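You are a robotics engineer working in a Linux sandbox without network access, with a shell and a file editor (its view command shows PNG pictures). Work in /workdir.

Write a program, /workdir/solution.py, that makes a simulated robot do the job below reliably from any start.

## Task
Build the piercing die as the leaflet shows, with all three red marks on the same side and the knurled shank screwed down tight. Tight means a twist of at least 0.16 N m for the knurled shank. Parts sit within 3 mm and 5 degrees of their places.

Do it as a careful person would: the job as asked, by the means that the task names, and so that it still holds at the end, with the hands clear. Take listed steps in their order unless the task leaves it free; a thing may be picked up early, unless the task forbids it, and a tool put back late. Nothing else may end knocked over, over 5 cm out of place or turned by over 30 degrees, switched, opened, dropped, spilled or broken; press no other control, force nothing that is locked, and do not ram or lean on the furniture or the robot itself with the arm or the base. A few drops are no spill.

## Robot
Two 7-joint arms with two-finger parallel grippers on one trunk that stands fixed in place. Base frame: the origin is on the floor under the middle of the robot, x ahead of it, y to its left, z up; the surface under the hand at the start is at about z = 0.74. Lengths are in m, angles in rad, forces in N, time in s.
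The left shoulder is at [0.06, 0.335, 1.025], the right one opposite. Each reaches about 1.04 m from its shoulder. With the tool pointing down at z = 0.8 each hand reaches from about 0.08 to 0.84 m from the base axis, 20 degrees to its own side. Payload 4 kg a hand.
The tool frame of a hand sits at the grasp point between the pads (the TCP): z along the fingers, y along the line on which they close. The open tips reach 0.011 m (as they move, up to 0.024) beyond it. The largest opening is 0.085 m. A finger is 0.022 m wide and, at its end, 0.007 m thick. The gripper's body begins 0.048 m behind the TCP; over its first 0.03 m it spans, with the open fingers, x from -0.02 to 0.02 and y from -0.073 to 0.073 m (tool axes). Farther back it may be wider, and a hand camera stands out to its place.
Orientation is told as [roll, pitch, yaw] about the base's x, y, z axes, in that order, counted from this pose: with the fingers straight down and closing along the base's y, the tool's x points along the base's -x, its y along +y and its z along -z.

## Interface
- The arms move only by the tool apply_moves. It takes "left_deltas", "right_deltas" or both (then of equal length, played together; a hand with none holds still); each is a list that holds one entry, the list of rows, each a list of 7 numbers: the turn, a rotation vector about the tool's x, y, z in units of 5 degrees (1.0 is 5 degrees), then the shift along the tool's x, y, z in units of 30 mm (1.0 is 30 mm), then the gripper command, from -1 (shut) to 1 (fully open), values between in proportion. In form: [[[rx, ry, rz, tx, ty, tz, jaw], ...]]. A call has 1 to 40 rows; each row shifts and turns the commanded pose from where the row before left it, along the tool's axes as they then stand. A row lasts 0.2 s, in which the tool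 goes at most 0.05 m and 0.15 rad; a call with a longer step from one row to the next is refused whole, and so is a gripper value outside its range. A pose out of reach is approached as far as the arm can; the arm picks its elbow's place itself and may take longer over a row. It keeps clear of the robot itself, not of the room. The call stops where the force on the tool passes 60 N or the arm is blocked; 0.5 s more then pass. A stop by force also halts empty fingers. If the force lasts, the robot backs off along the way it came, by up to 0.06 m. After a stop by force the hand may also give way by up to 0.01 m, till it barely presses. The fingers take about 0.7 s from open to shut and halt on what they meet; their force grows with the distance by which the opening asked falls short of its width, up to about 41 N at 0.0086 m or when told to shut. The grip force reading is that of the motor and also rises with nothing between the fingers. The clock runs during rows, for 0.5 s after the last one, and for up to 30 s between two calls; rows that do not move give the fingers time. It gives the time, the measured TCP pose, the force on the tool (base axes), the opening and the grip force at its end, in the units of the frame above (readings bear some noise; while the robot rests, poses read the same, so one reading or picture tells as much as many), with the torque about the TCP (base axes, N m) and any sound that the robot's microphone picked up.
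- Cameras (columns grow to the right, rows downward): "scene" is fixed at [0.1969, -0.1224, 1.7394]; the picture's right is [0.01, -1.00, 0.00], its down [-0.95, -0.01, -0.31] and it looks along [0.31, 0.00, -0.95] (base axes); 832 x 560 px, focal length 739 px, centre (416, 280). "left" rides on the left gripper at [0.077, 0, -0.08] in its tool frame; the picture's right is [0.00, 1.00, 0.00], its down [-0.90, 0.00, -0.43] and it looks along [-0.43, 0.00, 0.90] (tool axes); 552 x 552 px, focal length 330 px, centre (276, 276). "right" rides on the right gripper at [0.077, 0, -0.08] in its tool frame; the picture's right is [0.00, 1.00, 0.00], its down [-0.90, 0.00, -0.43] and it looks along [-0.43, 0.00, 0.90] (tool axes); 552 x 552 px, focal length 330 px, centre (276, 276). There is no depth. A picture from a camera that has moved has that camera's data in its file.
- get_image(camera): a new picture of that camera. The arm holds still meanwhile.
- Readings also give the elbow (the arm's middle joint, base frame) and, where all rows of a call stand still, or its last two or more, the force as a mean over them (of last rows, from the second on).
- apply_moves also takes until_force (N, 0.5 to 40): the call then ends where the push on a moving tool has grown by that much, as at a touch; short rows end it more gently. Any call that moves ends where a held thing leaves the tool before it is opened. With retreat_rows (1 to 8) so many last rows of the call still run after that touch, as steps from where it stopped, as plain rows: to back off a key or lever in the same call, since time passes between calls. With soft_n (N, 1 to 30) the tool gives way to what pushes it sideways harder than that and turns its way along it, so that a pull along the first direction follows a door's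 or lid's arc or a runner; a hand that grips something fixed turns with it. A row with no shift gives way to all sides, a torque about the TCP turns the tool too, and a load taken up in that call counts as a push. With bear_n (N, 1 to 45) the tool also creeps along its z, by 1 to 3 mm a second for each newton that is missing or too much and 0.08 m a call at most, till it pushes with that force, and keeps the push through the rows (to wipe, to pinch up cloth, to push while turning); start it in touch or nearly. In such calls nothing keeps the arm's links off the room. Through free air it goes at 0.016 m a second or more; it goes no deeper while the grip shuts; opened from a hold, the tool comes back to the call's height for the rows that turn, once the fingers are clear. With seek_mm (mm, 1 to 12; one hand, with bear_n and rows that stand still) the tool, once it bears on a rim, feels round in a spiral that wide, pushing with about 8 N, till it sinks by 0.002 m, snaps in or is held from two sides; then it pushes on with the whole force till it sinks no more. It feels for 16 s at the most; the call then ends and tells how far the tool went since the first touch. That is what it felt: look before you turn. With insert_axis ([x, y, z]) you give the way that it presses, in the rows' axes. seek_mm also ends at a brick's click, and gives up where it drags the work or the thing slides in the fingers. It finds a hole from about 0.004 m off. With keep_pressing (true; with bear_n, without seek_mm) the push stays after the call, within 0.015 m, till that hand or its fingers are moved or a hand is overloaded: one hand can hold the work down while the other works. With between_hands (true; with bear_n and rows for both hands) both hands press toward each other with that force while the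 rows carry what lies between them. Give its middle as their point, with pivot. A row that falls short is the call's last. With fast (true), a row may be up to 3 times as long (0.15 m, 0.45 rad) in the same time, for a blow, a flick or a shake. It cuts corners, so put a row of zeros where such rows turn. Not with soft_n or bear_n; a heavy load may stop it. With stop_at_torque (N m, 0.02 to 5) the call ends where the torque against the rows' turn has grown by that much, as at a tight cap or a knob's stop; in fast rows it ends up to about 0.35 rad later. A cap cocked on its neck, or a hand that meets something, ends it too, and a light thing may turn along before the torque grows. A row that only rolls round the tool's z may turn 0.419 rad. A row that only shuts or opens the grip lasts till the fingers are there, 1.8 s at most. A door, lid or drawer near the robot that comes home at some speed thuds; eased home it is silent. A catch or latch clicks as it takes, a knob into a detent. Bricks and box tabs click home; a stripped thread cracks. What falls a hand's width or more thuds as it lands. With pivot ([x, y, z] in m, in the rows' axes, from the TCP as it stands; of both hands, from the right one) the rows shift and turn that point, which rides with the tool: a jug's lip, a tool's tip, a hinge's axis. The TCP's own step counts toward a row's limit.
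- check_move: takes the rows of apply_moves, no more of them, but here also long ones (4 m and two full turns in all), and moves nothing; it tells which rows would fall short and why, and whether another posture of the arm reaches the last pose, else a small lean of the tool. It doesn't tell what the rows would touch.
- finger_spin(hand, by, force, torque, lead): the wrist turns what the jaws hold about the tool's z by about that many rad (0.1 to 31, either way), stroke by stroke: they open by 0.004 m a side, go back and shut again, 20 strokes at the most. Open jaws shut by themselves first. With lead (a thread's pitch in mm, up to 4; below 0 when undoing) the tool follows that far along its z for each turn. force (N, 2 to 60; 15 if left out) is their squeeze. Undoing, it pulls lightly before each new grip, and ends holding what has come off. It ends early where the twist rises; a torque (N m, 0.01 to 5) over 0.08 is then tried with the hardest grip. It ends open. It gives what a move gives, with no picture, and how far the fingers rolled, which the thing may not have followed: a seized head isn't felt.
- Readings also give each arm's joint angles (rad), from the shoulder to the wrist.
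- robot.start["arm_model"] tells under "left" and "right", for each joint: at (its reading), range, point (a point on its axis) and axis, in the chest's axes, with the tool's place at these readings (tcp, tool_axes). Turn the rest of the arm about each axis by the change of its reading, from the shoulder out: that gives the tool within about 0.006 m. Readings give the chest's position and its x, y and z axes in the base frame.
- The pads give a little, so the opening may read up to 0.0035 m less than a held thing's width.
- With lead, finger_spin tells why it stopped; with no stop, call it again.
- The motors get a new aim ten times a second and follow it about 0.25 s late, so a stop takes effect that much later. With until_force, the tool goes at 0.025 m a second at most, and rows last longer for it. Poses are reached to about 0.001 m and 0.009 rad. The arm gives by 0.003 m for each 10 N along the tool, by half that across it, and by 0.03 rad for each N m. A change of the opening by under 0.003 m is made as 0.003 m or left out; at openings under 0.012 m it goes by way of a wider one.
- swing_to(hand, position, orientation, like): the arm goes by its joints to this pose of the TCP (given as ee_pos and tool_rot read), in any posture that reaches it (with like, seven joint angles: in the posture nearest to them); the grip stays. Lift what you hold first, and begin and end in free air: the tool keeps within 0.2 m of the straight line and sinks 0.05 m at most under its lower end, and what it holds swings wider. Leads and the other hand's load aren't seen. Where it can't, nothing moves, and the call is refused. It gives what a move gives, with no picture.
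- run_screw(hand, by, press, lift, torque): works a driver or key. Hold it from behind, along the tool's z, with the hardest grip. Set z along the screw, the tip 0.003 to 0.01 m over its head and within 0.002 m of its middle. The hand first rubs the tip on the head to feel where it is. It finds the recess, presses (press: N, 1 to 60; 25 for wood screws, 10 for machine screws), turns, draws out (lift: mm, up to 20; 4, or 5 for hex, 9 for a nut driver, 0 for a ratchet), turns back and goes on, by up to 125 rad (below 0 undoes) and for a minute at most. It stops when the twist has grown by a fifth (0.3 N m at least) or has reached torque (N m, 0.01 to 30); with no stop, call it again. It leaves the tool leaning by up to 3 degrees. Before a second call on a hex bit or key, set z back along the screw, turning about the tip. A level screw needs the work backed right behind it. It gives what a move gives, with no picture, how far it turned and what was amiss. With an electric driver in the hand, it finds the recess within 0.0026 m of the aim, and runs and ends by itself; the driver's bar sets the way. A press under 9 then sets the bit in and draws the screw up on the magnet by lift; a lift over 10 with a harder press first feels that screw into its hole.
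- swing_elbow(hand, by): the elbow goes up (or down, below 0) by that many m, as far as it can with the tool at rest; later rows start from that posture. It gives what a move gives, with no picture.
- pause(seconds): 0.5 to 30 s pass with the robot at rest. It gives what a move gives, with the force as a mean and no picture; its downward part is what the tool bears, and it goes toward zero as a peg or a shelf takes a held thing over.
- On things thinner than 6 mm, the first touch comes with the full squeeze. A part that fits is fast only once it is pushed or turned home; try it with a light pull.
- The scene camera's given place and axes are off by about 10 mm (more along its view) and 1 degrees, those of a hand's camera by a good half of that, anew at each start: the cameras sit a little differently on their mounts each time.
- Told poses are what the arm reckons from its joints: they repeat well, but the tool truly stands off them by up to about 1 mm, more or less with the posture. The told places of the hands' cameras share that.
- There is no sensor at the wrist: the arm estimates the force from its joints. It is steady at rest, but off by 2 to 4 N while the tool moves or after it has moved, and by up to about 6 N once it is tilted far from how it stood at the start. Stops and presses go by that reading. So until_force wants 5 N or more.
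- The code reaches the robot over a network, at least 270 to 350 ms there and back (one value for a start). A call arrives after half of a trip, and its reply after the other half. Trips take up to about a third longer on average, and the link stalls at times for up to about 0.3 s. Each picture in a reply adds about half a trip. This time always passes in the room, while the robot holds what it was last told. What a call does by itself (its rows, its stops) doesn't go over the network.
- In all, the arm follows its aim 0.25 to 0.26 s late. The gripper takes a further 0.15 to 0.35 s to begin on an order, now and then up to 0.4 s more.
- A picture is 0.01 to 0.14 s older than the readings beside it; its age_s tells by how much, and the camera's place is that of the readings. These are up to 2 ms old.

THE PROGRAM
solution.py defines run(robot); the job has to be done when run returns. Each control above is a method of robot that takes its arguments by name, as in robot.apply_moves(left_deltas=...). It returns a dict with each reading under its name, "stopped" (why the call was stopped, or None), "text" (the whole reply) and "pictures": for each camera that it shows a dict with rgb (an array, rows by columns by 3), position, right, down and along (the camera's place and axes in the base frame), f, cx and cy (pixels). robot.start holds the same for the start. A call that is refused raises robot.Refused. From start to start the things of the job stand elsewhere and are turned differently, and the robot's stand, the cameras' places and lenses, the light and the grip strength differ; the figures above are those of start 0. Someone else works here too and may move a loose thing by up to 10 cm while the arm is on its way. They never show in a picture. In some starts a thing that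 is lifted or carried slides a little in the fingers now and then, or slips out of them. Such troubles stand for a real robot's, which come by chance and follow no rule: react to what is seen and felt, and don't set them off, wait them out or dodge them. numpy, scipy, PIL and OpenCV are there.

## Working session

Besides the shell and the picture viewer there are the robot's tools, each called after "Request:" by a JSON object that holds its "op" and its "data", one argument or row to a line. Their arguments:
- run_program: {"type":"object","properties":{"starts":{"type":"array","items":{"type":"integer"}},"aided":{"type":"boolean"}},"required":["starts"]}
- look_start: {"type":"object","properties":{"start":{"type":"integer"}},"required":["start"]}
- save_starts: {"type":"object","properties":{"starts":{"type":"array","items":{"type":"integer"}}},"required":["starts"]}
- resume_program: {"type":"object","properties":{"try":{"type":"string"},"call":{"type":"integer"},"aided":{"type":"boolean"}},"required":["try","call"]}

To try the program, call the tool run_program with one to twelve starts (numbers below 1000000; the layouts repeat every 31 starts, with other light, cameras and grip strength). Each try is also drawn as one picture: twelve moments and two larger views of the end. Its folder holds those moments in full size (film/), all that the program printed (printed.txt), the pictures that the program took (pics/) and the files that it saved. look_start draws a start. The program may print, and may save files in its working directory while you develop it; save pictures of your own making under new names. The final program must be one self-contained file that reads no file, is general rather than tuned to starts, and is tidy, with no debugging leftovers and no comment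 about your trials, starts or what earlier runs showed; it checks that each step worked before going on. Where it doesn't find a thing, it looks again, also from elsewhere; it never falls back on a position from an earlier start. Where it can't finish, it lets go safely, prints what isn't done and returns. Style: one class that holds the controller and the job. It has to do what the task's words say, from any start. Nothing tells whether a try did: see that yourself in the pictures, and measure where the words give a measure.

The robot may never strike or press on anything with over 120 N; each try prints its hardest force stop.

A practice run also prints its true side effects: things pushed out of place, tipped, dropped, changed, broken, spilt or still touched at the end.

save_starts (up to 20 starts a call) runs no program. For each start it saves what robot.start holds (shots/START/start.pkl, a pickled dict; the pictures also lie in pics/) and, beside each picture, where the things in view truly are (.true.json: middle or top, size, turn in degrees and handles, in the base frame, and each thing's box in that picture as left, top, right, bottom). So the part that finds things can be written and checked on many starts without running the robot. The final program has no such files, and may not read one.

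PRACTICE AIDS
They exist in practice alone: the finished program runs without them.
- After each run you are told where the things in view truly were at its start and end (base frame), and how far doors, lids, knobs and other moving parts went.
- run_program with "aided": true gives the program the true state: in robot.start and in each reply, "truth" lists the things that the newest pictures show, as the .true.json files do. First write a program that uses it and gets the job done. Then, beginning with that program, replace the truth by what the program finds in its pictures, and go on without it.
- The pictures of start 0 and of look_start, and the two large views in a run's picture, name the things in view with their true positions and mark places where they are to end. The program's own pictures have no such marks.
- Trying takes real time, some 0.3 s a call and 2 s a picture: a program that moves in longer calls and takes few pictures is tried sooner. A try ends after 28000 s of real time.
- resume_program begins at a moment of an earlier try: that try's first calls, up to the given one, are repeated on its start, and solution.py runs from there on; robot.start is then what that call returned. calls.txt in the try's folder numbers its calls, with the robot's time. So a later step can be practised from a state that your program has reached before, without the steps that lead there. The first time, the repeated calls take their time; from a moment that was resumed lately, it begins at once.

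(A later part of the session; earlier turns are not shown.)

```bash
cd /workdir; cat > dev/base.py <<'E'
import numpy as np, cv2, pickle
from scipy.spatial.transform import Rotation as Rot
DOWN=np.diag([-1.,1.,-1.])
def rpy(r): return Rot.from_euler('xyz',r).as_matrix()@DOWN
class Base:
    def __init__(s,robot):
        s.robot=robot; s.r=robot.start; s.jaw={'left':1.,'right':1.}; s.n=0
    def pose(s,h): return np.array(s.r[h+'_ee_pos']),rpy(s.r[h+'_tool_rot'])
    def rows(s,h,p,R,jaw=None,step=.04,ast=.14,hold=0):
        p0,R0=s.pose(h)
        if jaw is not None: s.jaw[h]=jaw
        rv=Rot.from_matrix(R0.T@R).as_rotvec()
        n=int(max(1,np.ceil(np.linalg.norm(p-p0)/step),np.ceil(np.linalg.norm(rv)/ast)))
        out=[];Rc=R0
        for i in range(n):
            out.append([*(rv/n/np.radians(5)),*(Rc.T@(p-p0)/n/.03),s.jaw[h]])
            Rc=Rc@Rot.from_rotvec(rv/n).as_matrix()
        out+=[[0]*6+[s.jaw[h]]]*hold
        return [[list(map(float,o)) for o in out]]
    def move(s,h,p,R=None,jaw=None,step=.04,hold=0,**kw):
        if R is None: R=s.pose(h)[1]
        s.r=s.robot.apply_moves(**{h+'_deltas':s.rows(h,np.array(p,float),R,jaw,step,hold=hold)},**kw)
        q,Q=s.pose(h)
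        print(h,'t',s.r['t'],'err',np.round((q-p)*1e3,1),np.round(Rot.from_matrix(Q@R.T).as_rotvec(),4),s.r['stopped'],'F',s.r[h+'_wrist_force'],'w',s.r[h+'_width'],list(s.r.get('pictures',{})))
        return s.r
    def pic(s,c,name):
        r=s.robot.get_image(camera=c)
        pickle.dump(r,open(name+'.pkl','wb'))
        return r
E
cat dev/base.py > solution.py; cat >> solution.py <<'E'
def run(robot):
    b=Base(robot)
    print([a for a in dir(robot) if not a.startswith('_')])
    r=b.move('right',[.66,-.22,1.03],rpy([0,-.5,0]))
    print(r['text']); print(r.keys())
    r=b.pic('right','leaf0'); print(r['text'],r.keys())
    for i,(y,x,z) in enumerate([(-.12,.77,.99),(-.29,.78,.99),(-.12,.72,.91),(-.29,.73,.91)]):
        b.move('right',[x,y,z],rpy([0,-.3,0])); b.pic('right','leaf%d'%(i+1))
    b.move('right',[.55,-.29,.95],rpy([0,0,0]))
    b.move('left',[.5,.25,1.05],rpy([0,0,0]))
    for i,p in enumerate([[.53,-.1,.84],[.55,-.3,.84],[.46,-.26,.83],[.51,-.51,.84],[.55,-.3,.9],[.666,-.05,.84]]):
        b.move('right',p,rpy([0,0,0])); b.pic('right','p%d'%i)
    b.move('right',[.5,-.3,1],rpy([0,0,0]))
    for i,p in enumerate([[.48,.14,.92],[.41,.11,.87]]):
        b.move('left',p,rpy([0,0,0])); b.pic('left','q%d'%i)
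E
```

```text
(no output)
```

Request:
{"op": "run_program", "data": {
  "starts": [0],
  "aided": true
}}

```text
start 0: the program ran to its end; ended at 42 s after 29 calls; force stops 0; side effects: none; picture: runs/003_start0/film.png
truly, at the start (base frame, m): guide pillar middle [0.497, 0.197, 0.806], turned -100.0 degrees; die spring middle [0.473, 0.067, 0.789], turned -100.0 degrees; guide bush middle [0.43, 0.209, 0.774], turned -100.0 degrees; guide pillar middle [0.486, 0.138, 0.806], turned -100.0 degrees; die spring middle [0.406, 0.079, 0.789], turned -100.0 degrees; guide bush middle [0.418, 0.142, 0.774], turned -100.0 degrees; die block middle [0.461, -0.261, 0.774], turned -97.0 degrees; die insert middle [0.528, -0.255, 0.774], turned -97.0 degrees; piercing punch middle [0.576, -0.26, 0.77], turned -97.0 degrees; die insert middle [0.522, -0.302, 0.774], turned -97.0 degrees; piercing punch middle [0.57, -0.308, 0.77], turned -97.0 degrees; die insert middle [0.516, -0.35, 0.774], turned -97.0 degrees; piercing punch middle [0.564, -0.356, 0.77], turned -97.0 degrees; upper die shoe middle [0.666, -0.05, 0.77], turned -113.0 degrees; knurled shank middle [0.511, -0.51, 0.769], turned 22.0 degrees; pillar board middle [0.451, 0.134, 0.75], turned -100.0 degrees
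truly, at the end (base frame, m): guide pillar middle [0.497, 0.197, 0.806], turned -100.0 degrees; die spring middle [0.473, 0.067, 0.789], turned -100.0 degrees; guide bush middle [0.43, 0.209, 0.774], turned -100.0 degrees; guide pillar middle [0.486, 0.138, 0.806], turned -100.0 degrees; die spring middle [0.406, 0.079, 0.789], turned -100.0 degrees; guide bush middle [0.418, 0.142, 0.774], turned -100.0 degrees; die block middle [0.461, -0.261, 0.774], turned -97.0 degrees; die insert middle [0.528, -0.255, 0.774], turned -97.0 degrees; piercing punch middle [0.576, -0.26, 0.77], turned -97.0 degrees; die insert middle [0.522, -0.302, 0.774], turned -97.0 degrees; piercing punch middle [0.57, -0.308, 0.77], turned -97.0 degrees; die insert middle [0.516, -0.35, 0.774], turned -97.0 degrees; piercing punch middle [0.564, -0.356, 0.77], turned -97.0 degrees; upper die shoe middle [0.666, -0.05, 0.77], turned -113.0 degrees; knurled shank middle [0.511, -0.51, 0.769], turned 22.0 degrees; pillar board middle [0.451, 0.134, 0.75], turned -100.0 degrees
52
left_finger_force: 0.0
left_joint angles: [0.073, 0.574, -0.611, 1.244, 0.321, 1.417, 2.489]
left_elbow: [0.2859, 0.3199, 1.38]
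right_ee_pos: [0.6594, -0.2195, 1.0302]
right_tool_rot: [-0.002, -0.494, 0.004]
right_wrist_force: [-0.4, -0.2, -0.1]
right_ft_torque: [-0.11, -0.29, 0.13]
right_width: 0.0852
right_finger_force: 0.1
right_joint angles: [-0.377, 0.642, -1.075, 1.475, 0.951, 1.016, 2.267]
right_elbow: [0.2869, -0.4291, 1.3648]
right joints allow a turn about the tool's z of: [6.283, -0.873]
chest position: [0.0, 0.0, 1.0247]
chest axes: [[1.0, 0.0001, 0.0], [-0.0001, 1.0, 0.0], [0.0, 0.0, 1.0]]
dict_keys(['stopped', 'text', 't', 'left_ee_pos', 'left_tool_rot', 'left_wrist_force', 'left_ft_torque', 'left_width', 'left_finger_force', 'left_joint angles', 'left_elbow', 'right_ee_pos', 'right_tool_rot', 'right_wrist_force', 'right_ft_torque', 'right_width', 'right_finger_force', 'right_joint angles', 'right_elbow', "right joints allow a turn about the tool's z of", 'chest position', 'chest axes', 'truth', 'pictures'])
taken dict_keys(['stopped', 'text', 'taken', 'truth', 'pictures'])
right t 4.5 err [ 1.  -0.8  1.1] [ 0.0028 -0.007  -0.0041] None F [0.3, -1.0, 0.6] w 0.0852 []
right t 7.7 err [ 0.2  1.5 -0.7] [0.0029 0.     0.0049] None F [0.9, 0.7, 0.1] w 0.0852 []
right t 10.1 err [ 0.7 -0.3 -0.5] [-0.0067  0.     -0.0041] None F [1.2, -1.2, 0.0] w 0.0852 []
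right t 12.7 err [-0.1 -0.3 -0.4] [ 0.0048  0.002  -0.0015] None F [-0.2, -0.8, 0.0] w 0.0852 []
right t 15.1 err [-0.1 -0.7  0.3] [-0.002 -0.009  0.002] None F [0.2, -0.2, 0.2] w 0.0852 []
left t 16.8 err [-1.1  0.1  0.1] [-0.004 -0.002 -0.002] None F [0.3, -2.9, 0.7] w 0.0852 []
right t 19.6 err [-1.1 -0.6  0.3] [ 0.    -0.002  0.003] None F [0.4, -1.1, 1.1] w 0.0852 []
right t 22.2 err [ 0.5 -0.1  0. ] [ 0.004  0.005 -0.004] None F [0.0, 0.2, 0.7] w 0.0852 []
right t 24.2 err [-0.9 -0.4 -0.1] [-0.005 -0.003  0.003] None F [1.1, -0.9, 1.4] w 0.0852 []
right t 27.1 err [-0.4 -0.8 -1.1] [ 0.005  0.002 -0.   ] None F [0.3, 0.4, 0.3] w 0.0852 []
right t 29.9 err [0.7 1.5 0. ] [-0.003 -0.     0.002] None F [0.2, -1.3, 0.5] w 0.0852 []
right t 33.7 err [ 1.1 -1.5  0.3] [0.    0.    0.002] None F [-0.1, -0.2, 0.1] w 0.0852 []
right t 37.7 err [-1.3  2.4 -1.5] [-0.001  0.     0.   ] None F [0.4, -0.2, 0.1] w 0.0852 []
left t 39.7 err [ 0.4 -0.5 -0.1] [ 0.002 -0.    -0.002] None F [1.2, -1.8, 0.9] w 0.0852 []
left t 41.8 err [ 0.2 -0.1  0.8] [ 0.002 -0.002 -0.002] None F [0.3, -3.6, 0.1] w 0.0852 []
```

```bash
cd /workdir; ls runs/003_start0 runs/003_start0/*/; head -5 runs/003_start0/printed.txt; cat runs/003_start0/calls.txt | head; cat > dev/show.py <<'E'
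import sys,pickle,cv2,numpy as np
# show.py out cols scale files...
out,cols,sc=sys.argv[1],int(sys.argv[2]),float(sys.argv[3])
ims=[]
for f in sys.argv[4:]:
    if f.endswith('.pkl'):
        d=pickle.load(open(f,'rb')); d=list(d['pictures'].values())[0] if 'pictures' in d else d; im=d['rgb'][...,::-1].copy()
    else: im=cv2.imread(f)
    im=cv2.resize(im,None,fx=sc,fy=sc,interpolation=cv2.INTER_CUBIC if sc>1 else cv2.INTER_AREA)
    cv2.putText(im,f.split('/')[-1][:-4],(5,im.shape[0]-8),0,.5,(0,255,255),1); ims.append(im)
H=max(i.shape[0] for i in ims);W=max(i.shape[1] for i in ims)
ims=[cv2.copyMakeBorder(i,0,H-i.shape[0],0,W-i.shape[1],0) for i in ims]
while len(ims)%cols: ims.append(ims[0]*0)
cv2.imwrite(out,np.vstack([np.hstack(ims[i:i+cols]) for i in range(0,len(ims),cols)]))
E
python3 dev/show.py dev/a.png 2 1.6 runs/003_start0/leaf[1-4].pkl; python3 dev/show.py dev/b.png 3 1.1 runs/003_start0/[pq]?.pkl runs/003_start0/leaf0.pkl
```

```text
runs/003_start0:
calls.txt
film
film.png
leaf0.pkl
leaf1.pkl
leaf2.pkl
leaf3.pkl
leaf4.pkl
p0.pkl
p1.pkl
p2.pkl
p3.pkl
p4.pkl
p5.pkl
pics
printed.txt
q0.pkl
q1.pkl
solution.py

runs/003_start0/film/:
00_0s.png
01_8s.png
02_8s.png
03_13s.png
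04_20s.png
05_20s.png
06_25s.png
07_25s.png
08_30s.png
09_38s.png
10_38s.png
11_42s.png

runs/003_start0/pics/:
000_left.json
000_left.png
000_right.json
000_right.png
000_scene.json
000_scene.png
002_right.json
002_right.png
004_right.json
004_right.png
007_right.json
007_right.png
009_right.json
009_right.png
011_right.json
011_right.png
017_right.json
017_right.png
019_right.json
019_right.png
021_right.json
021_right.png
024_right.json
024_right.png
027_right.json
027_right.png
029_right.json
029_right.png
033_left.json
033_left.png
035_left.json
035_left.png
['Refused', 'start']
right t 2.1 err [-0.6  0.5  0.2] [-0.0018  0.006   0.003 ] None F [-0.4, -0.2, -0.1] w 0.0852 []
t: 2.1
left_ee_pos: [0.5285, 0.1258, 1.0245]
left_tool_rot: [0.0, 0.0, -0.002]
1 2.1 s apply_moves
2 2.4 s get_image
3 4.5 s apply_moves
4 4.9 s get_image
5 7.7 s apply_moves
6 8.1 s get_image
7 10.1 s apply_moves
8 10.5 s get_image
9 12.7 s apply_moves
10 13.1 s get_image
```

View /workdir/dev/a.png

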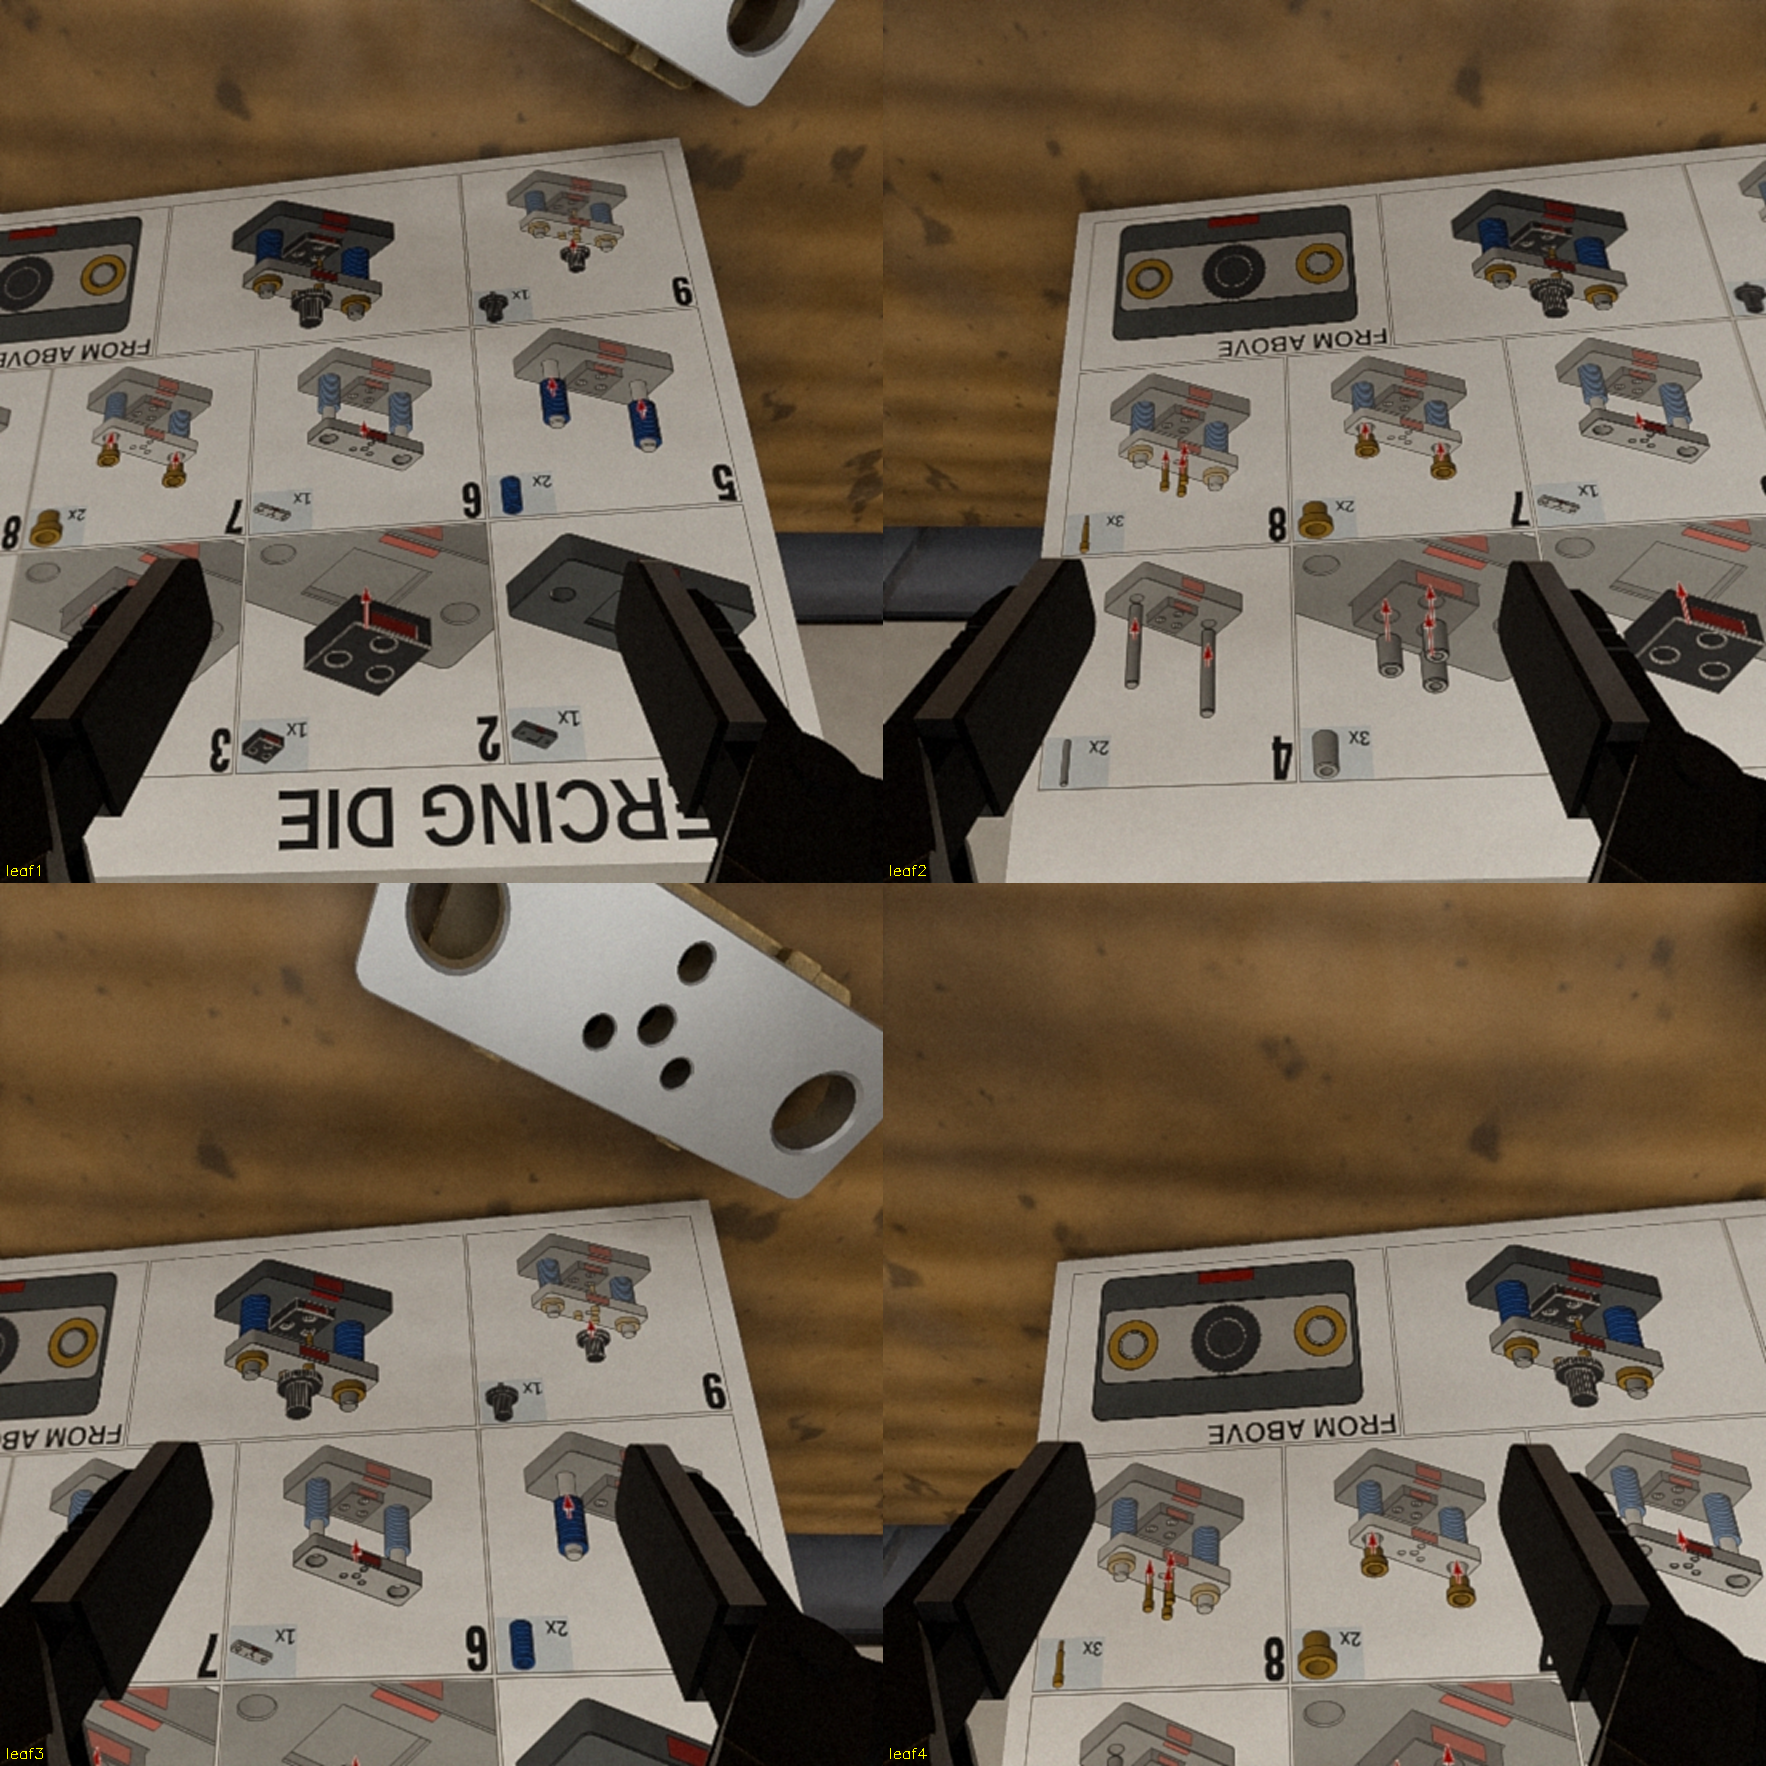

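View /workdir/dev/b.png

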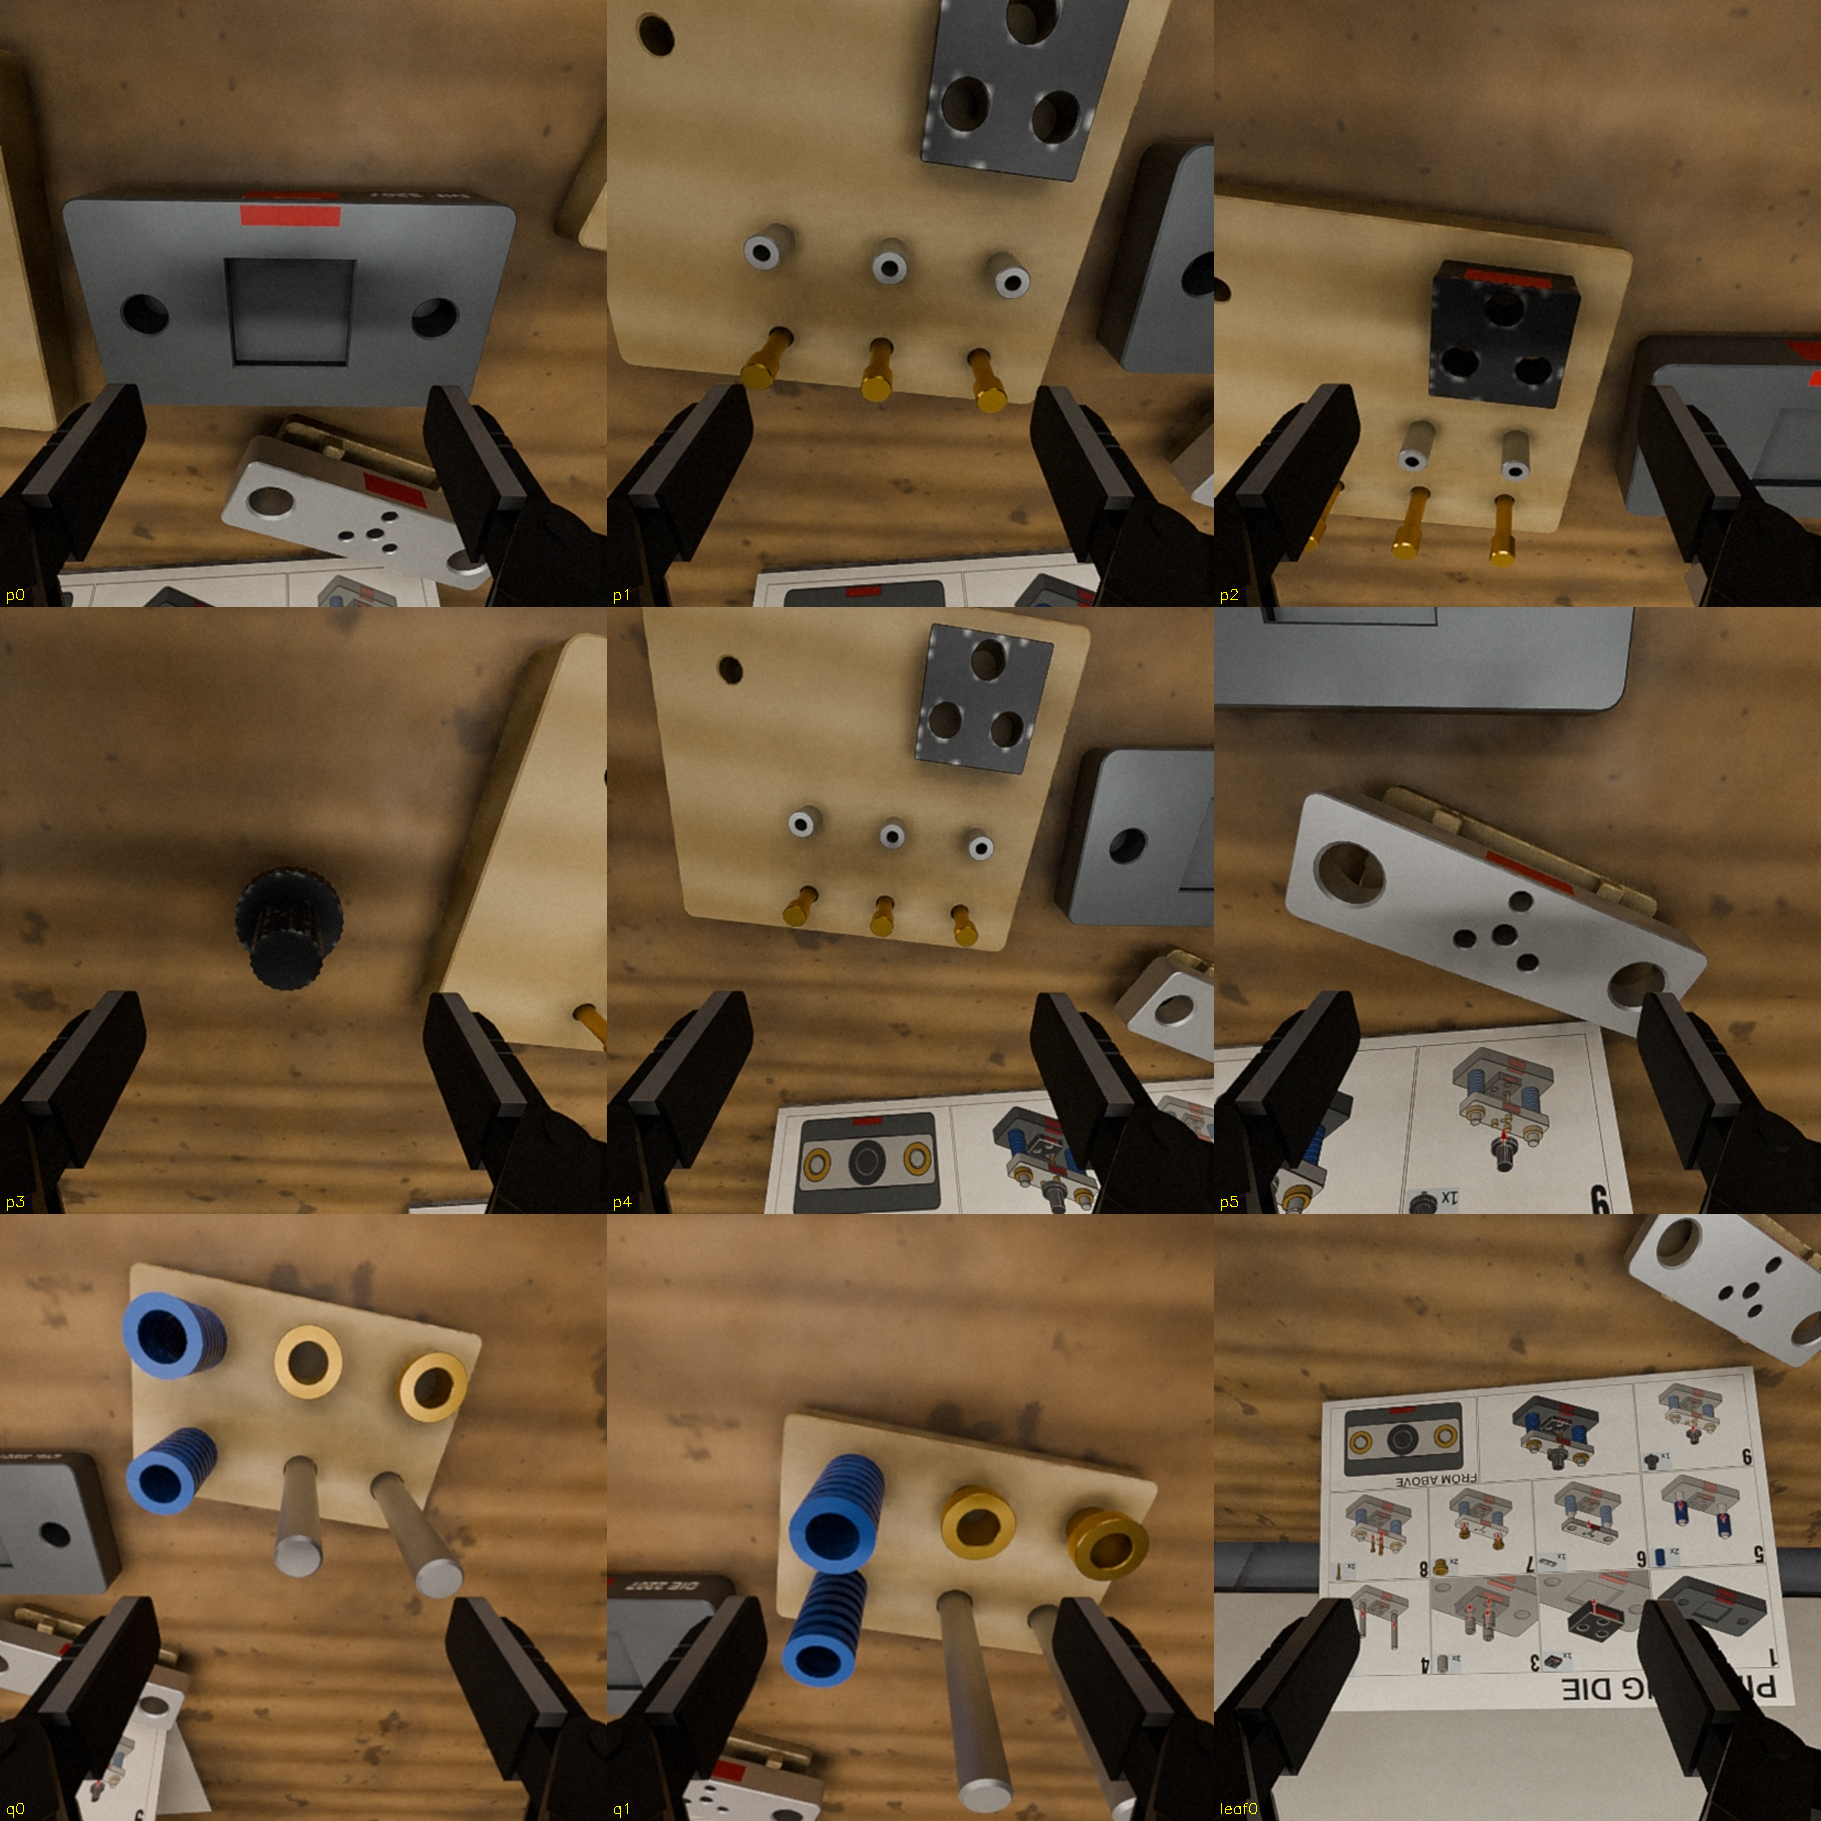

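```bash
cd /workdir; cat dev/base.py > solution.py; cat >> solution.py <<'E'
import time
def run(robot):
    b=Base(robot)
    h='right'
    b.move('left',[.45,.35,1.05],rpy([0,0,0]))
    b.move(h,[.53,-.1,.86],rpy([0,0,0]))
    def raw(rows,tag,**kw):
        p0,R0=b.pose(h); t0=time.time()
        b.r=robot.apply_moves(right_deltas=[rows],**kw)
        p,R=b.pose(h)
        print(tag,b.r['t'],np.round((p-p0)*1e3,1),p,b.r[h+'_tool_rot'],b.r[h+'_wrist_force'],b.r[h+'_ft_torque'],'real %.2f'%(time.time()-t0))
    Z=[0,0,0,0,0,0,1]
    for i in range(3): raw([Z],'zero')
    raw([Z]*10,'zero10')
    for ax in (3,4,5):
        for d in (.3,.3,.3,.3,-.3,-.3,-.3,-.3,1,-1,3,-3):
            r=list(Z); r[ax]=d/30; raw([r],f'ax{ax} {d}')
    for d in (.003,.003,.003,-.003,-.003,-.003):
        r=list(Z); r[0]=d/np.radians(5); raw([r],f'rx {d}')
    for d in (30,-30,30,-30):
        r=list(Z); r[5]=d/30; raw([r],f'z {d}');raw([Z],'zero')
    c=np.array([.53,-.1,.77])
    k=0
    for h in ('right','left'):
        for (ro,pi,ya,d) in [(0,0,0,.06),(0,0,0,.14),(0,0,.8,.08),(0,0,1.5,.08),(0,0,-.7,.08),(0,0,-1.5,.08),(0,.4,0,.1),(.4,0,0,.1),(-.4,0,0,.1),(0,-.5,0,.1)]:
            R=rpy([ro,pi,ya])
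            if h=='left': d+=.03
            b.move(h,c-R[:,2]*d,R,hold=2); print(b.r[h+'_joint angles'])
            r=b.pic(h,'c%02d'%k); r['state']=b.r; pickle.dump(r,open('c%02d.pkl'%k,'wb')); k+=1
        b.move(h,[.5,-.1,1.0],rpy([0,0,0]))
        b.move(h,[.45,-.4 if h=='right' else .3,1.05],rpy([0,0,0]))
        if h=='right': b.move('left',[.5,-.1,1.0],rpy([0,0,0]))
E
```

```text
(no output)
```

Request:
{"op": "run_program", "data": {
  "starts": [0],
  "aided": true
}}

```text
start 0: the program ran to its end; ended at 142 s after 101 calls; force stops 0; side effects: none; picture: runs/004_start0/film.png
truly, at the start (base frame, m): guide pillar middle [0.497, 0.197, 0.806], turned -100.0 degrees; die spring middle [0.473, 0.067, 0.789], turned -100.0 degrees; guide bush middle [0.43, 0.209, 0.774], turned -100.0 degrees; guide pillar middle [0.486, 0.138, 0.806], turned -100.0 degrees; die spring middle [0.406, 0.079, 0.789], turned -100.0 degrees; guide bush middle [0.418, 0.142, 0.774], turned -100.0 degrees; die block middle [0.461, -0.261, 0.774], turned -97.0 degrees; die insert middle [0.528, -0.255, 0.774], turned -97.0 degrees; piercing punch middle [0.576, -0.26, 0.77], turned -97.0 degrees; die insert middle [0.522, -0.302, 0.774], turned -97.0 degrees; piercing punch middle [0.57, -0.308, 0.77], turned -97.0 degrees; die insert middle [0.516, -0.35, 0.774], turned -97.0 degrees; piercing punch middle [0.564, -0.356, 0.77], turned -97.0 degrees; upper die shoe middle [0.666, -0.05, 0.77], turned -113.0 degrees; knurled shank middle [0.511, -0.51, 0.769], turned 22.0 degrees; pillar board middle [0.451, 0.134, 0.75], turned -100.0 degrees
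truly, at the end (base frame, m): guide pillar middle [0.497, 0.197, 0.806], turned -100.0 degrees; die spring middle [0.473, 0.067, 0.789], turned -100.0 degrees; guide bush middle [0.43, 0.209, 0.774], turned -100.0 degrees; guide pillar middle [0.486, 0.138, 0.806], turned -100.0 degrees; die spring middle [0.406, 0.079, 0.789], turned -100.0 degrees; guide bush middle [0.418, 0.142, 0.774], turned -100.0 degrees; die block middle [0.461, -0.261, 0.774], turned -97.0 degrees; die insert middle [0.528, -0.255, 0.774], turned -97.0 degrees; piercing punch middle [0.576, -0.26, 0.77], turned -97.0 degrees; die insert middle [0.522, -0.302, 0.774], turned -97.0 degrees; piercing punch middle [0.57, -0.308, 0.77], turned -97.0 degrees; die insert middle [0.516, -0.35, 0.774], turned -97.0 degrees; piercing punch middle [0.564, -0.356, 0.77], turned -97.0 degrees; upper die shoe middle [0.666, -0.05, 0.77], turned -113.0 degrees; knurled shank middle [0.511, -0.51, 0.769], turned 22.0 degrees; punch board middle [0.503, -0.322, 0.752], turned -97.0 degrees
.8  0.2 -0.5] [ 0.0019  0.005  -0.0058] None F [-0.5, -1.4, 1.1] w 0.0852 []
[0.04, 1.347, -1.403, 0.756, 0.995, 1.897, 2.295]
right t 89.5 err [ 0.1  0.  -0.2] [-0.004 -0.002  0.005] None F [1.0, 1.7, 0.6] w 0.0852 []
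[-0.531, 1.312, -1.606, 1.674, 1.14, 1.22, 2.028]
right t 92.6 err [-0.3  0.1  1. ] [ 0.006 -0.007 -0.002] None F [-0.5, -1.7, 0.5] w 0.0852 []
[0.258, 1.182, -1.183, 1.119, 1.173, 1.796, 1.881]
right t 95.5 err [ 0.8 -0.4  0.3] [-0.0018  0.006   0.005 ] None F [0.9, -0.3, -0.6] w 0.0852 []
[-0.101, 0.955, -1.307, 2.084, 1.614, 1.239, 1.157]
right t 97.9 err [-0.9  0.2 -0.5] [ 0.004 -0.004 -0.005] None F [0.9, -0.5, 0.5] w 0.0852 []
right t 101.1 err [1.9 0.7 1.2] [-0.007 -0.     0.005] None F [0.8, 0.3, -0.1] w 0.0852 []
left t 105.1 err [1.4 0.5 1. ] [ 0.     0.    -0.002] None F [0.8, -1.5, -0.1] w 0.0852 []
left t 107.9 err [ 0.1  0.3 -1. ] [0.002 0.002 0.007] None F [-1.6, -1.4, -0.6] w 0.0852 []
[0.531, 1.007, -0.548, 0.949, 0.476, 1.293, 2.147]
left t 110.3 err [-1.1  0.2  0.3] [-0.002 -0.004 -0.   ] None F [1.1, -0.9, -0.5] w 0.0852 []
[0.548, 0.939, -0.565, 0.817, 0.45, 1.475, 2.189]
left t 113.4 err [ 0.3 -0.1 -0.3] [ 0.0042  0.0015 -0.002 ] None F [0.5, -3.5, 1.2] w 0.0852 []
[0.59, 0.963, -0.398, 0.916, 0.337, 1.318, 1.431]
left t 116.5 err [-0.6 -0.5 -0.3] [-0.0044 -0.0047 -0.003 ] None F [-0.9, -1.4, -0.1] w 0.0852 []
[0.641, 0.935, -0.253, 0.939, 0.213, 1.283, 0.792]
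left t 121.5 err [-0.1  0.  -0.6] [-0.0013  0.0063  0.003 ] None F [-1.9, -2.6, -0.6] w 0.0852 []
[0.489, 1.021, -0.695, 0.913, 0.585, 1.372, 2.806]
left t 124.7 err [-0.5 -0.1 -0.5] [-0.0004  0.002   0.275 ] None F [-0.2, -1.5, -0.5] w 0.0852 []
[0.382, 1.429, -1.843, 0.909, 1.623, 1.871, 3.063]
left t 127.4 err [-24.8   1.1  -4.4] [-0.1167 -0.1679 -0.5675] None F [0.2, -1.7, -0.9] w 0.0852 []
[0.677, 1.365, -1.602, 0.033, 1.499, 1.974, 2.983]
left t 130.0 err [15.3 35.8 -3.9] [-0.2614  0.2158 -0.3583] None F [-0.1, -2.6, -0.1] w 0.0852 []
[0.763, 1.361, -1.522, 0.026, 1.55, 1.969, 2.756]
left t 133.4 err [-0.3 -0.   0.6] [-0.     0.002 -0.   ] None F [-0.5, -3.4, -1.7] w 0.0852 []
[-0.068, 1.401, -1.765, 1.412, 1.353, 1.395, 1.765]
left t 136.3 err [ 0.6 -0.3 -0.5] [ 0.0026 -0.003  -0.0016] None F [0.3, -1.5, 0.4] w 0.0852 []
[0.387, 1.18, -1.424, 1.567, 1.649, 1.609, 1.222]
left t 138.5 err [-0.4  0.1  0.1] [-0.003  0.007  0.002] None F [-0.3, -0.8, -0.7] w 0.0852 []
left t 141.8 err [-0.8  0.9  0. ] [ 0.002 -0.003  0.004] None F [-0.4, -2.9, -1.7] w 0.0852 []
```

```bash
cd /workdir; head -62 runs/004_start0/printed.txt | cut -c1-150
```

```text
left t 2.7 err [ 0.6 -0.1  0.2] [ 0.     0.    -0.002] None F [-0.7, -2.4, -0.9] w 0.0852 []
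right t 5.1 err [-0.8  0.3 -0.1] [-0.002  0.    -0.004] None F [0.1, 1.0, 0.7] w 0.0852 []
zero 6.2 [-0.1  0.   0.3] [ 0.5291 -0.0997  0.8602] [0.0, -0.004, -0.004] [0.3, 0.8, 0.4] [-0.13, -0.06, 0.15] real 0.85
zero 7.3 [ 0.   0.  -0.1] [ 0.5291 -0.0997  0.8601] [0.0, -0.004, -0.004] [0.4, 0.7, 0.4] [-0.12, -0.07, 0.15] real 0.55
zero 8.3 [0. 0. 0.] [ 0.5291 -0.0997  0.8601] [0.0, -0.004, -0.004] [0.4, 0.7, 0.5] [-0.12, -0.06, 0.15] real 0.54
zero10 11.2 [0. 0. 0.] [ 0.5291 -0.0997  0.8601] [0.0, -0.004, -0.004] [0.3, 0.8, 0.5] [-0.12, -0.07, 0.15] real 1.23
ax3 0.3 12.3 [0. 0. 0.] [ 0.5291 -0.0997  0.8601] [0.0, -0.004, -0.004] [0.4, 0.7, 0.5] [-0.12, -0.08, 0.15] real 0.66
ax3 0.3 13.4 [0. 0. 0.] [ 0.5291 -0.0997  0.8601] [0.0, -0.004, -0.004] [0.3, 0.7, 0.5] [-0.12, -0.07, 0.16] real 0.52
ax3 0.3 14.5 [0. 0. 0.] [ 0.5291 -0.0997  0.8601] [0.0, -0.004, -0.004] [0.3, 0.7, 0.5] [-0.11, -0.07, 0.15] real 0.48
ax3 0.3 15.6 [0. 0. 0.] [ 0.5291 -0.0997  0.8601] [0.0, -0.004, -0.004] [0.4, 0.7, 0.4] [-0.11, -0.07, 0.15] real 0.49
ax3 -0.3 16.6 [0. 0. 0.] [ 0.5291 -0.0997  0.8601] [0.0, -0.004, -0.004] [0.3, 0.7, 0.4] [-0.12, -0.09, 0.15] real 0.49
ax3 -0.3 17.7 [0. 0. 0.] [ 0.5291 -0.0997  0.8601] [0.0, -0.004, -0.004] [0.3, 0.7, 0.5] [-0.11, -0.09, 0.15] real 0.68
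ax3 -0.3 18.8 [0. 0. 0.] [ 0.5291 -0.0997  0.8601] [0.0, -0.004, -0.004] [0.4, 0.8, 0.4] [-0.13, -0.07, 0.16] real 0.47
ax3 -0.3 19.8 [ 0.9 -0.1 -0.1] [ 0.53   -0.0998  0.86  ] [0.0, -0.002, -0.004] [0.0, 0.2, 0.4] [-0.09, -0.07, 0.1] real 0.47
ax3 1 20.9 [-1.4  0.   0.4] [ 0.5286 -0.0998  0.8604] [0.0, -0.004, -0.004] [0.0, 0.1, 0.8] [0.0, -0.07, 0.12] real 0.51
ax3 -1 22.0 [1.2 0.  0. ] [ 0.5298 -0.0998  0.8604] [0.0, -0.004, -0.004] [-0.3, 0.1, 0.8] [-0.02, -0.16, 0.12] real 0.47
ax3 3 23.0 [-2.9 -0.1 -0.4] [ 0.5269 -0.0999  0.86  ] [0.0, -0.004, -0.004] [0.4, -0.7, 0.4] [0.15, -0.01, 0.1] real 0.67
ax3 -3 24.1 [2.5 0.1 0.2] [ 0.5294 -0.0998  0.8602] [0.0, -0.002, -0.004] [0.2, -0.4, 0.2] [-0.08, -0.06, 0.12] real 0.48
ax4 0.3 25.1 [0.  0.  0.2] [ 0.5294 -0.0998  0.8604] [0.0, -0.004, -0.004] [0.2, -0.4, 0.2] [-0.06, -0.05, 0.12] real 0.47
ax4 0.3 26.2 [ 0.   0.  -0.1] [ 0.5294 -0.0998  0.8603] [0.0, -0.004, -0.004] [0.2, -0.5, 0.1] [-0.07, -0.06, 0.12] real 0.49
ax4 0.3 27.3 [0.  1.1 0. ] [ 0.5294 -0.0987  0.8603] [0.0, -0.004, -0.004] [0.5, -0.3, 0.2] [-0.07, -0.01, 0.1] real 0.46
ax4 0.3 28.3 [-0.1  0.  -0.1] [ 0.5293 -0.0987  0.8602] [0.0, -0.004, -0.004] [0.3, -0.3, 0.1] [-0.08, -0.02, 0.09] real 0.71
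ax4 -0.3 29.4 [0.1 0.  0. ] [ 0.5294 -0.0987  0.8602] [0.0, -0.004, -0.004] [0.3, -0.2, 0.2] [-0.08, -0.03, 0.09] real 0.55
ax4 -0.3 30.5 [0. 0. 0.] [ 0.5294 -0.0987  0.8602] [0.0, -0.004, -0.004] [0.4, -0.3, 0.2] [-0.07, -0.01, 0.11] real 0.55
ax4 -0.3 31.6 [-0.1 -1.1  0.2] [ 0.5293 -0.0998  0.8604] [0.0, -0.004, -0.004] [0.1, -0.8, -0.3] [0.03, -0.02, 0.12] real 0.58
ax4 -0.3 32.6 [0.1 0.1 0.1] [ 0.5294 -0.0997  0.8605] [0.0, -0.004, -0.004] [0.2, -0.8, -0.2] [0.01, -0.03, 0.12] real 0.51
ax4 1 33.7 [-0.1  0.9 -0.1] [ 0.5293 -0.0988  0.8604] [0.0, -0.004, -0.004] [-0.2, -1.0, -0.2] [0.06, -0.13, 0.14] real 0.66
ax4 -1 34.8 [ 0. -1.  0.] [ 0.5293 -0.0998  0.8604] [0.0, -0.004, -0.004] [0.2, -1.1, 0.4] [0.1, -0.03, 0.11] real 0.50
ax4 3 35.9 [0.1 2.4 0.1] [ 0.5294 -0.0974  0.8605] [0.0, -0.004, -0.004] [0.4, -1.0, 0.8] [0.2, -0.11, 0.14] real 0.52
ax4 -3 37.0 [ 0.  -1.9 -0.2] [ 0.5294 -0.0993  0.8603] [0.0, -0.004, -0.004] [0.0, -0.3, 0.9] [0.07, -0.04, 0.13] real 0.54
ax5 0.3 38.0 [0. 0. 0.] [ 0.5294 -0.0993  0.8603] [0.0, -0.004, -0.004] [0.1, -0.3, 0.9] [0.08, -0.02, 0.12] real 0.49
ax5 0.3 39.1 [ 0.  0. -1.] [ 0.5294 -0.0993  0.8593] [0.0, -0.004, -0.004] [0.6, -0.1, 1.1] [0.03, 0.07, 0.16] real 0.71
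ax5 0.3 40.1 [0.  0.  0.1] [ 0.5294 -0.0993  0.8594] [0.0, -0.004, -0.004] [0.6, -0.2, 1.2] [0.04, 0.06, 0.17] real 0.50
ax5 0.3 41.3 [0. 0. 0.] [ 0.5294 -0.0993  0.8594] [0.0, -0.004, -0.004] [0.7, -0.2, 1.1] [0.04, 0.07, 0.16] real 0.53
ax5 -0.3 42.4 [0. 0. 0.] [ 0.5294 -0.0993  0.8594] [0.0, -0.004, -0.004] [0.6, -0.2, 1.2] [0.04, 0.05, 0.17] real 0.53
ax5 -0.3 43.6 [0. 0. 0.] [ 0.5294 -0.0993  0.8594] [0.0, -0.004, -0.004] [0.6, -0.2, 1.2] [0.03, 0.06, 0.16] real 0.54
ax5 -0.3 44.7 [0. 0. 0.] [ 0.5294 -0.0993  0.8594] [0.0, -0.004, -0.004] [0.6, -0.1, 1.1] [0.02, 0.07, 0.16] real 0.67
ax5 -0.3 45.7 [ 0.  -0.1  1.2] [ 0.5294 -0.0994  0.8606] [0.0, -0.004, -0.004] [0.3, -0.1, 1.0] [0.04, -0.01, 0.03] real 0.50
ax5 1 46.8 [ 0.1 -1.1 -1. ] [ 0.5295 -0.1005  0.8596] [0.0, -0.004, -0.004] [0.1, 0.1, 0.8] [0.02, -0.02, 0.07] real 0.49
ax5 -1 47.8 [-0.2  1.3  0.6] [ 0.5293 -0.0992  0.8602] [0.0, -0.004, -0.004] [-0.1, -0.5, 0.1] [0.07, -0.11, 0.04] real 0.49
ax5 3 48.9 [ 0.2 -0.9 -2.8] [ 0.5295 -0.1001  0.8574] [0.0, -0.004, -0.004] [-0.1, -1.2, 0.5] [0.26, -0.01, 0.25] real 0.51
ax5 -3 49.9 [0.2 0.3 3.3] [ 0.5297 -0.0998  0.8607] [0.0, -0.004, -0.004] [0.7, -0.4, 0.0] [0.07, 0.05, 0.05] real 0.67
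rx 0.003 51.0 [-0.1 -0.1 -0.3] [ 0.5296 -0.0999  0.8604] [0.0, -0.004, -0.004] [0.7, -0.4, 0.0] [0.09, 0.06, 0.04] real 0.52
rx 0.003 52.1 [0. 0. 0.] [ 0.5296 -0.0999  0.8604] [0.0, -0.004, -0.004] [0.8, -0.4, 0.0] [0.08, 0.08, 0.04] real 0.53
rx 0.003 53.2 [0. 0. 0.] [ 0.5296 -0.0999  0.8604] [-0.009, -0.004, -0.003] [0.9, -0.3, -0.1] [0.07, 0.05, 0.07] real 0.52
rx -0.003 54.2 [0.  0.1 0.1] [ 0.5296 -0.0998  0.8605] [-0.009, -0.004, -0.003] [0.9, -0.3, -0.2] [0.07, 0.05, 0.06] real 0.51
rx -0.003 55.3 [0.  0.1 0. ] [ 0.5296 -0.0997  0.8605] [0.0, -0.003, -0.004] [1.2, -1.5, 0.3] [0.26, 0.08, 0.08] real 0.70
rx -0.003 56.3 [ 0.  -0.2  0. ] [ 0.5296 -0.0999  0.8605] [0.0, -0.003, -0.004] [1.2, -1.5, 0.3] [0.26, 0.1, 0.08] real 0.47
z 30 57.4 [  0.1   0.1 -29.8] [ 0.5297 -0.0998  0.8307] [0.0, -0.003, -0.004] [-0.2, -1.5, 1.0] [0.33, -0.11, 0.22] real 0.51
zero 58.4 [0. 0. 0.] [ 0.5297 -0.0998  0.8307] [0.0, -0.003, -0.004] [-0.2, -1.4, 1.1] [0.32, -0.11, 0.22] real 0.50
z -30 59.5 [ 0.1 -0.3 30.2] [ 0.5298 -0.1001  0.8609] [0.0, -0.003, -0.004] [0.2, 0.2, 0.0] [-0.03, -0.1, 0.01] real 0.51
zero 60.6 [ 0.2  0.1 -1. ] [ 0.53   -0.1     0.8599] [0.0, -0.003, -0.004] [0.3, 0.2, 0.0] [-0.02, -0.09, 0.02] real 0.66
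z 30 61.7 [  0.    0.2 -29.3] [ 0.53   -0.0998  0.8306] [0.0, -0.003, -0.004] [0.4, 0.1, 0.6] [0.0, 0.08, 0.02] real 0.52
zero 62.7 [ 0.2 -0.2 -0.3] [ 0.5302 -0.1     0.8303] [0.0, -0.003, -0.004] [0.3, 0.0, 0.4] [0.03, 0.08, 0.02] real 0.50
z -30 63.8 [ 0.   0.2 30. ] [ 0.5302 -0.0998  0.8603] [0.0, -0.003, -0.004] [1.0, 0.3, -0.2] [0.05, 0.02, 0.1] real 0.51
zero 64.9 [-0.3  0.4 -0.5] [ 0.5299 -0.0994  0.8598] [0.0, -0.003, -0.004] [0.4, 0.3, -0.1] [0.05, -0.02, 0.12] real 0.53
right t 66.4 err [-0.3 -0.7 -0.2] [-0.     0.005  0.005] None F [0.1, -0.2, 1.7] w 0.0852 []
[-0.047, 0.956, -0.953, 1.501, 0.826, 1.126, 2.073]
right t 68.9 err [-0.1  0.1  1. ] [ 0.002  0.002 -0.002] None F [0.0, 0.1, -0.4] w 0.0852 []
[-0.063, 0.852, -1.016, 1.41, 0.728, 1.281, 2.138]
right t 71.9 err [ 0.  -0.2 -1.1] [ 0.0007 -0.0021  0.003 ] None F [1.2, -0.4, 1.4] w 0.0852 []
[-0.105, 1.011, -1.129, 1.489, 0.942, 1.246, 2.794]
```

```bash
cd /workdir; cat > dev/crop.py <<'E'
import sys,pickle,cv2,numpy as np
# crop.py out cols tile  file:x,y,half ...
out,cols,T=sys.argv[1],int(sys.argv[2]),int(sys.argv[3])
ims=[]
for a in sys.argv[4:]:
    f,b=a.split(':'); x,y,h=map(int,b.split(','))
    if f.endswith('.pkl'):
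        d=pickle.load(open(f,'rb')); d=list(d['pictures'].values())[0] if 'pictures' in d else d; im=d['rgb'][...,::-1].copy()
    else: im=cv2.imread(f)
    im=cv2.getRectSubPix(im,(2*h+1,2*h+1),(x,y))
    im=(255*(im/255.)**.7).astype(np.uint8)
    ims.append(cv2.resize(im,(T,T),interpolation=cv2.INTER_CUBIC))
while len(ims)%cols: ims.append(ims[0]*0)
cv2.imwrite(out,np.vstack([np.hstack(ims[i:i+cols]) for i in range(0,len(ims),cols)]))
E
R=runs/003_start0; python3 dev/crop.py dev/a.png 4 380 $R/p0.pkl:130,285,40 $R/p0.pkl:265,285,70 $R/p1.pkl:365,85,95 $R/p1.pkl:250,300,75 $R/p5.pkl:122,245,50 $R/p5.pkl:265,297,50 $R/p3.pkl:262,295,65 $R/q1.pkl:337,280,45
```

```text
(no output)
```

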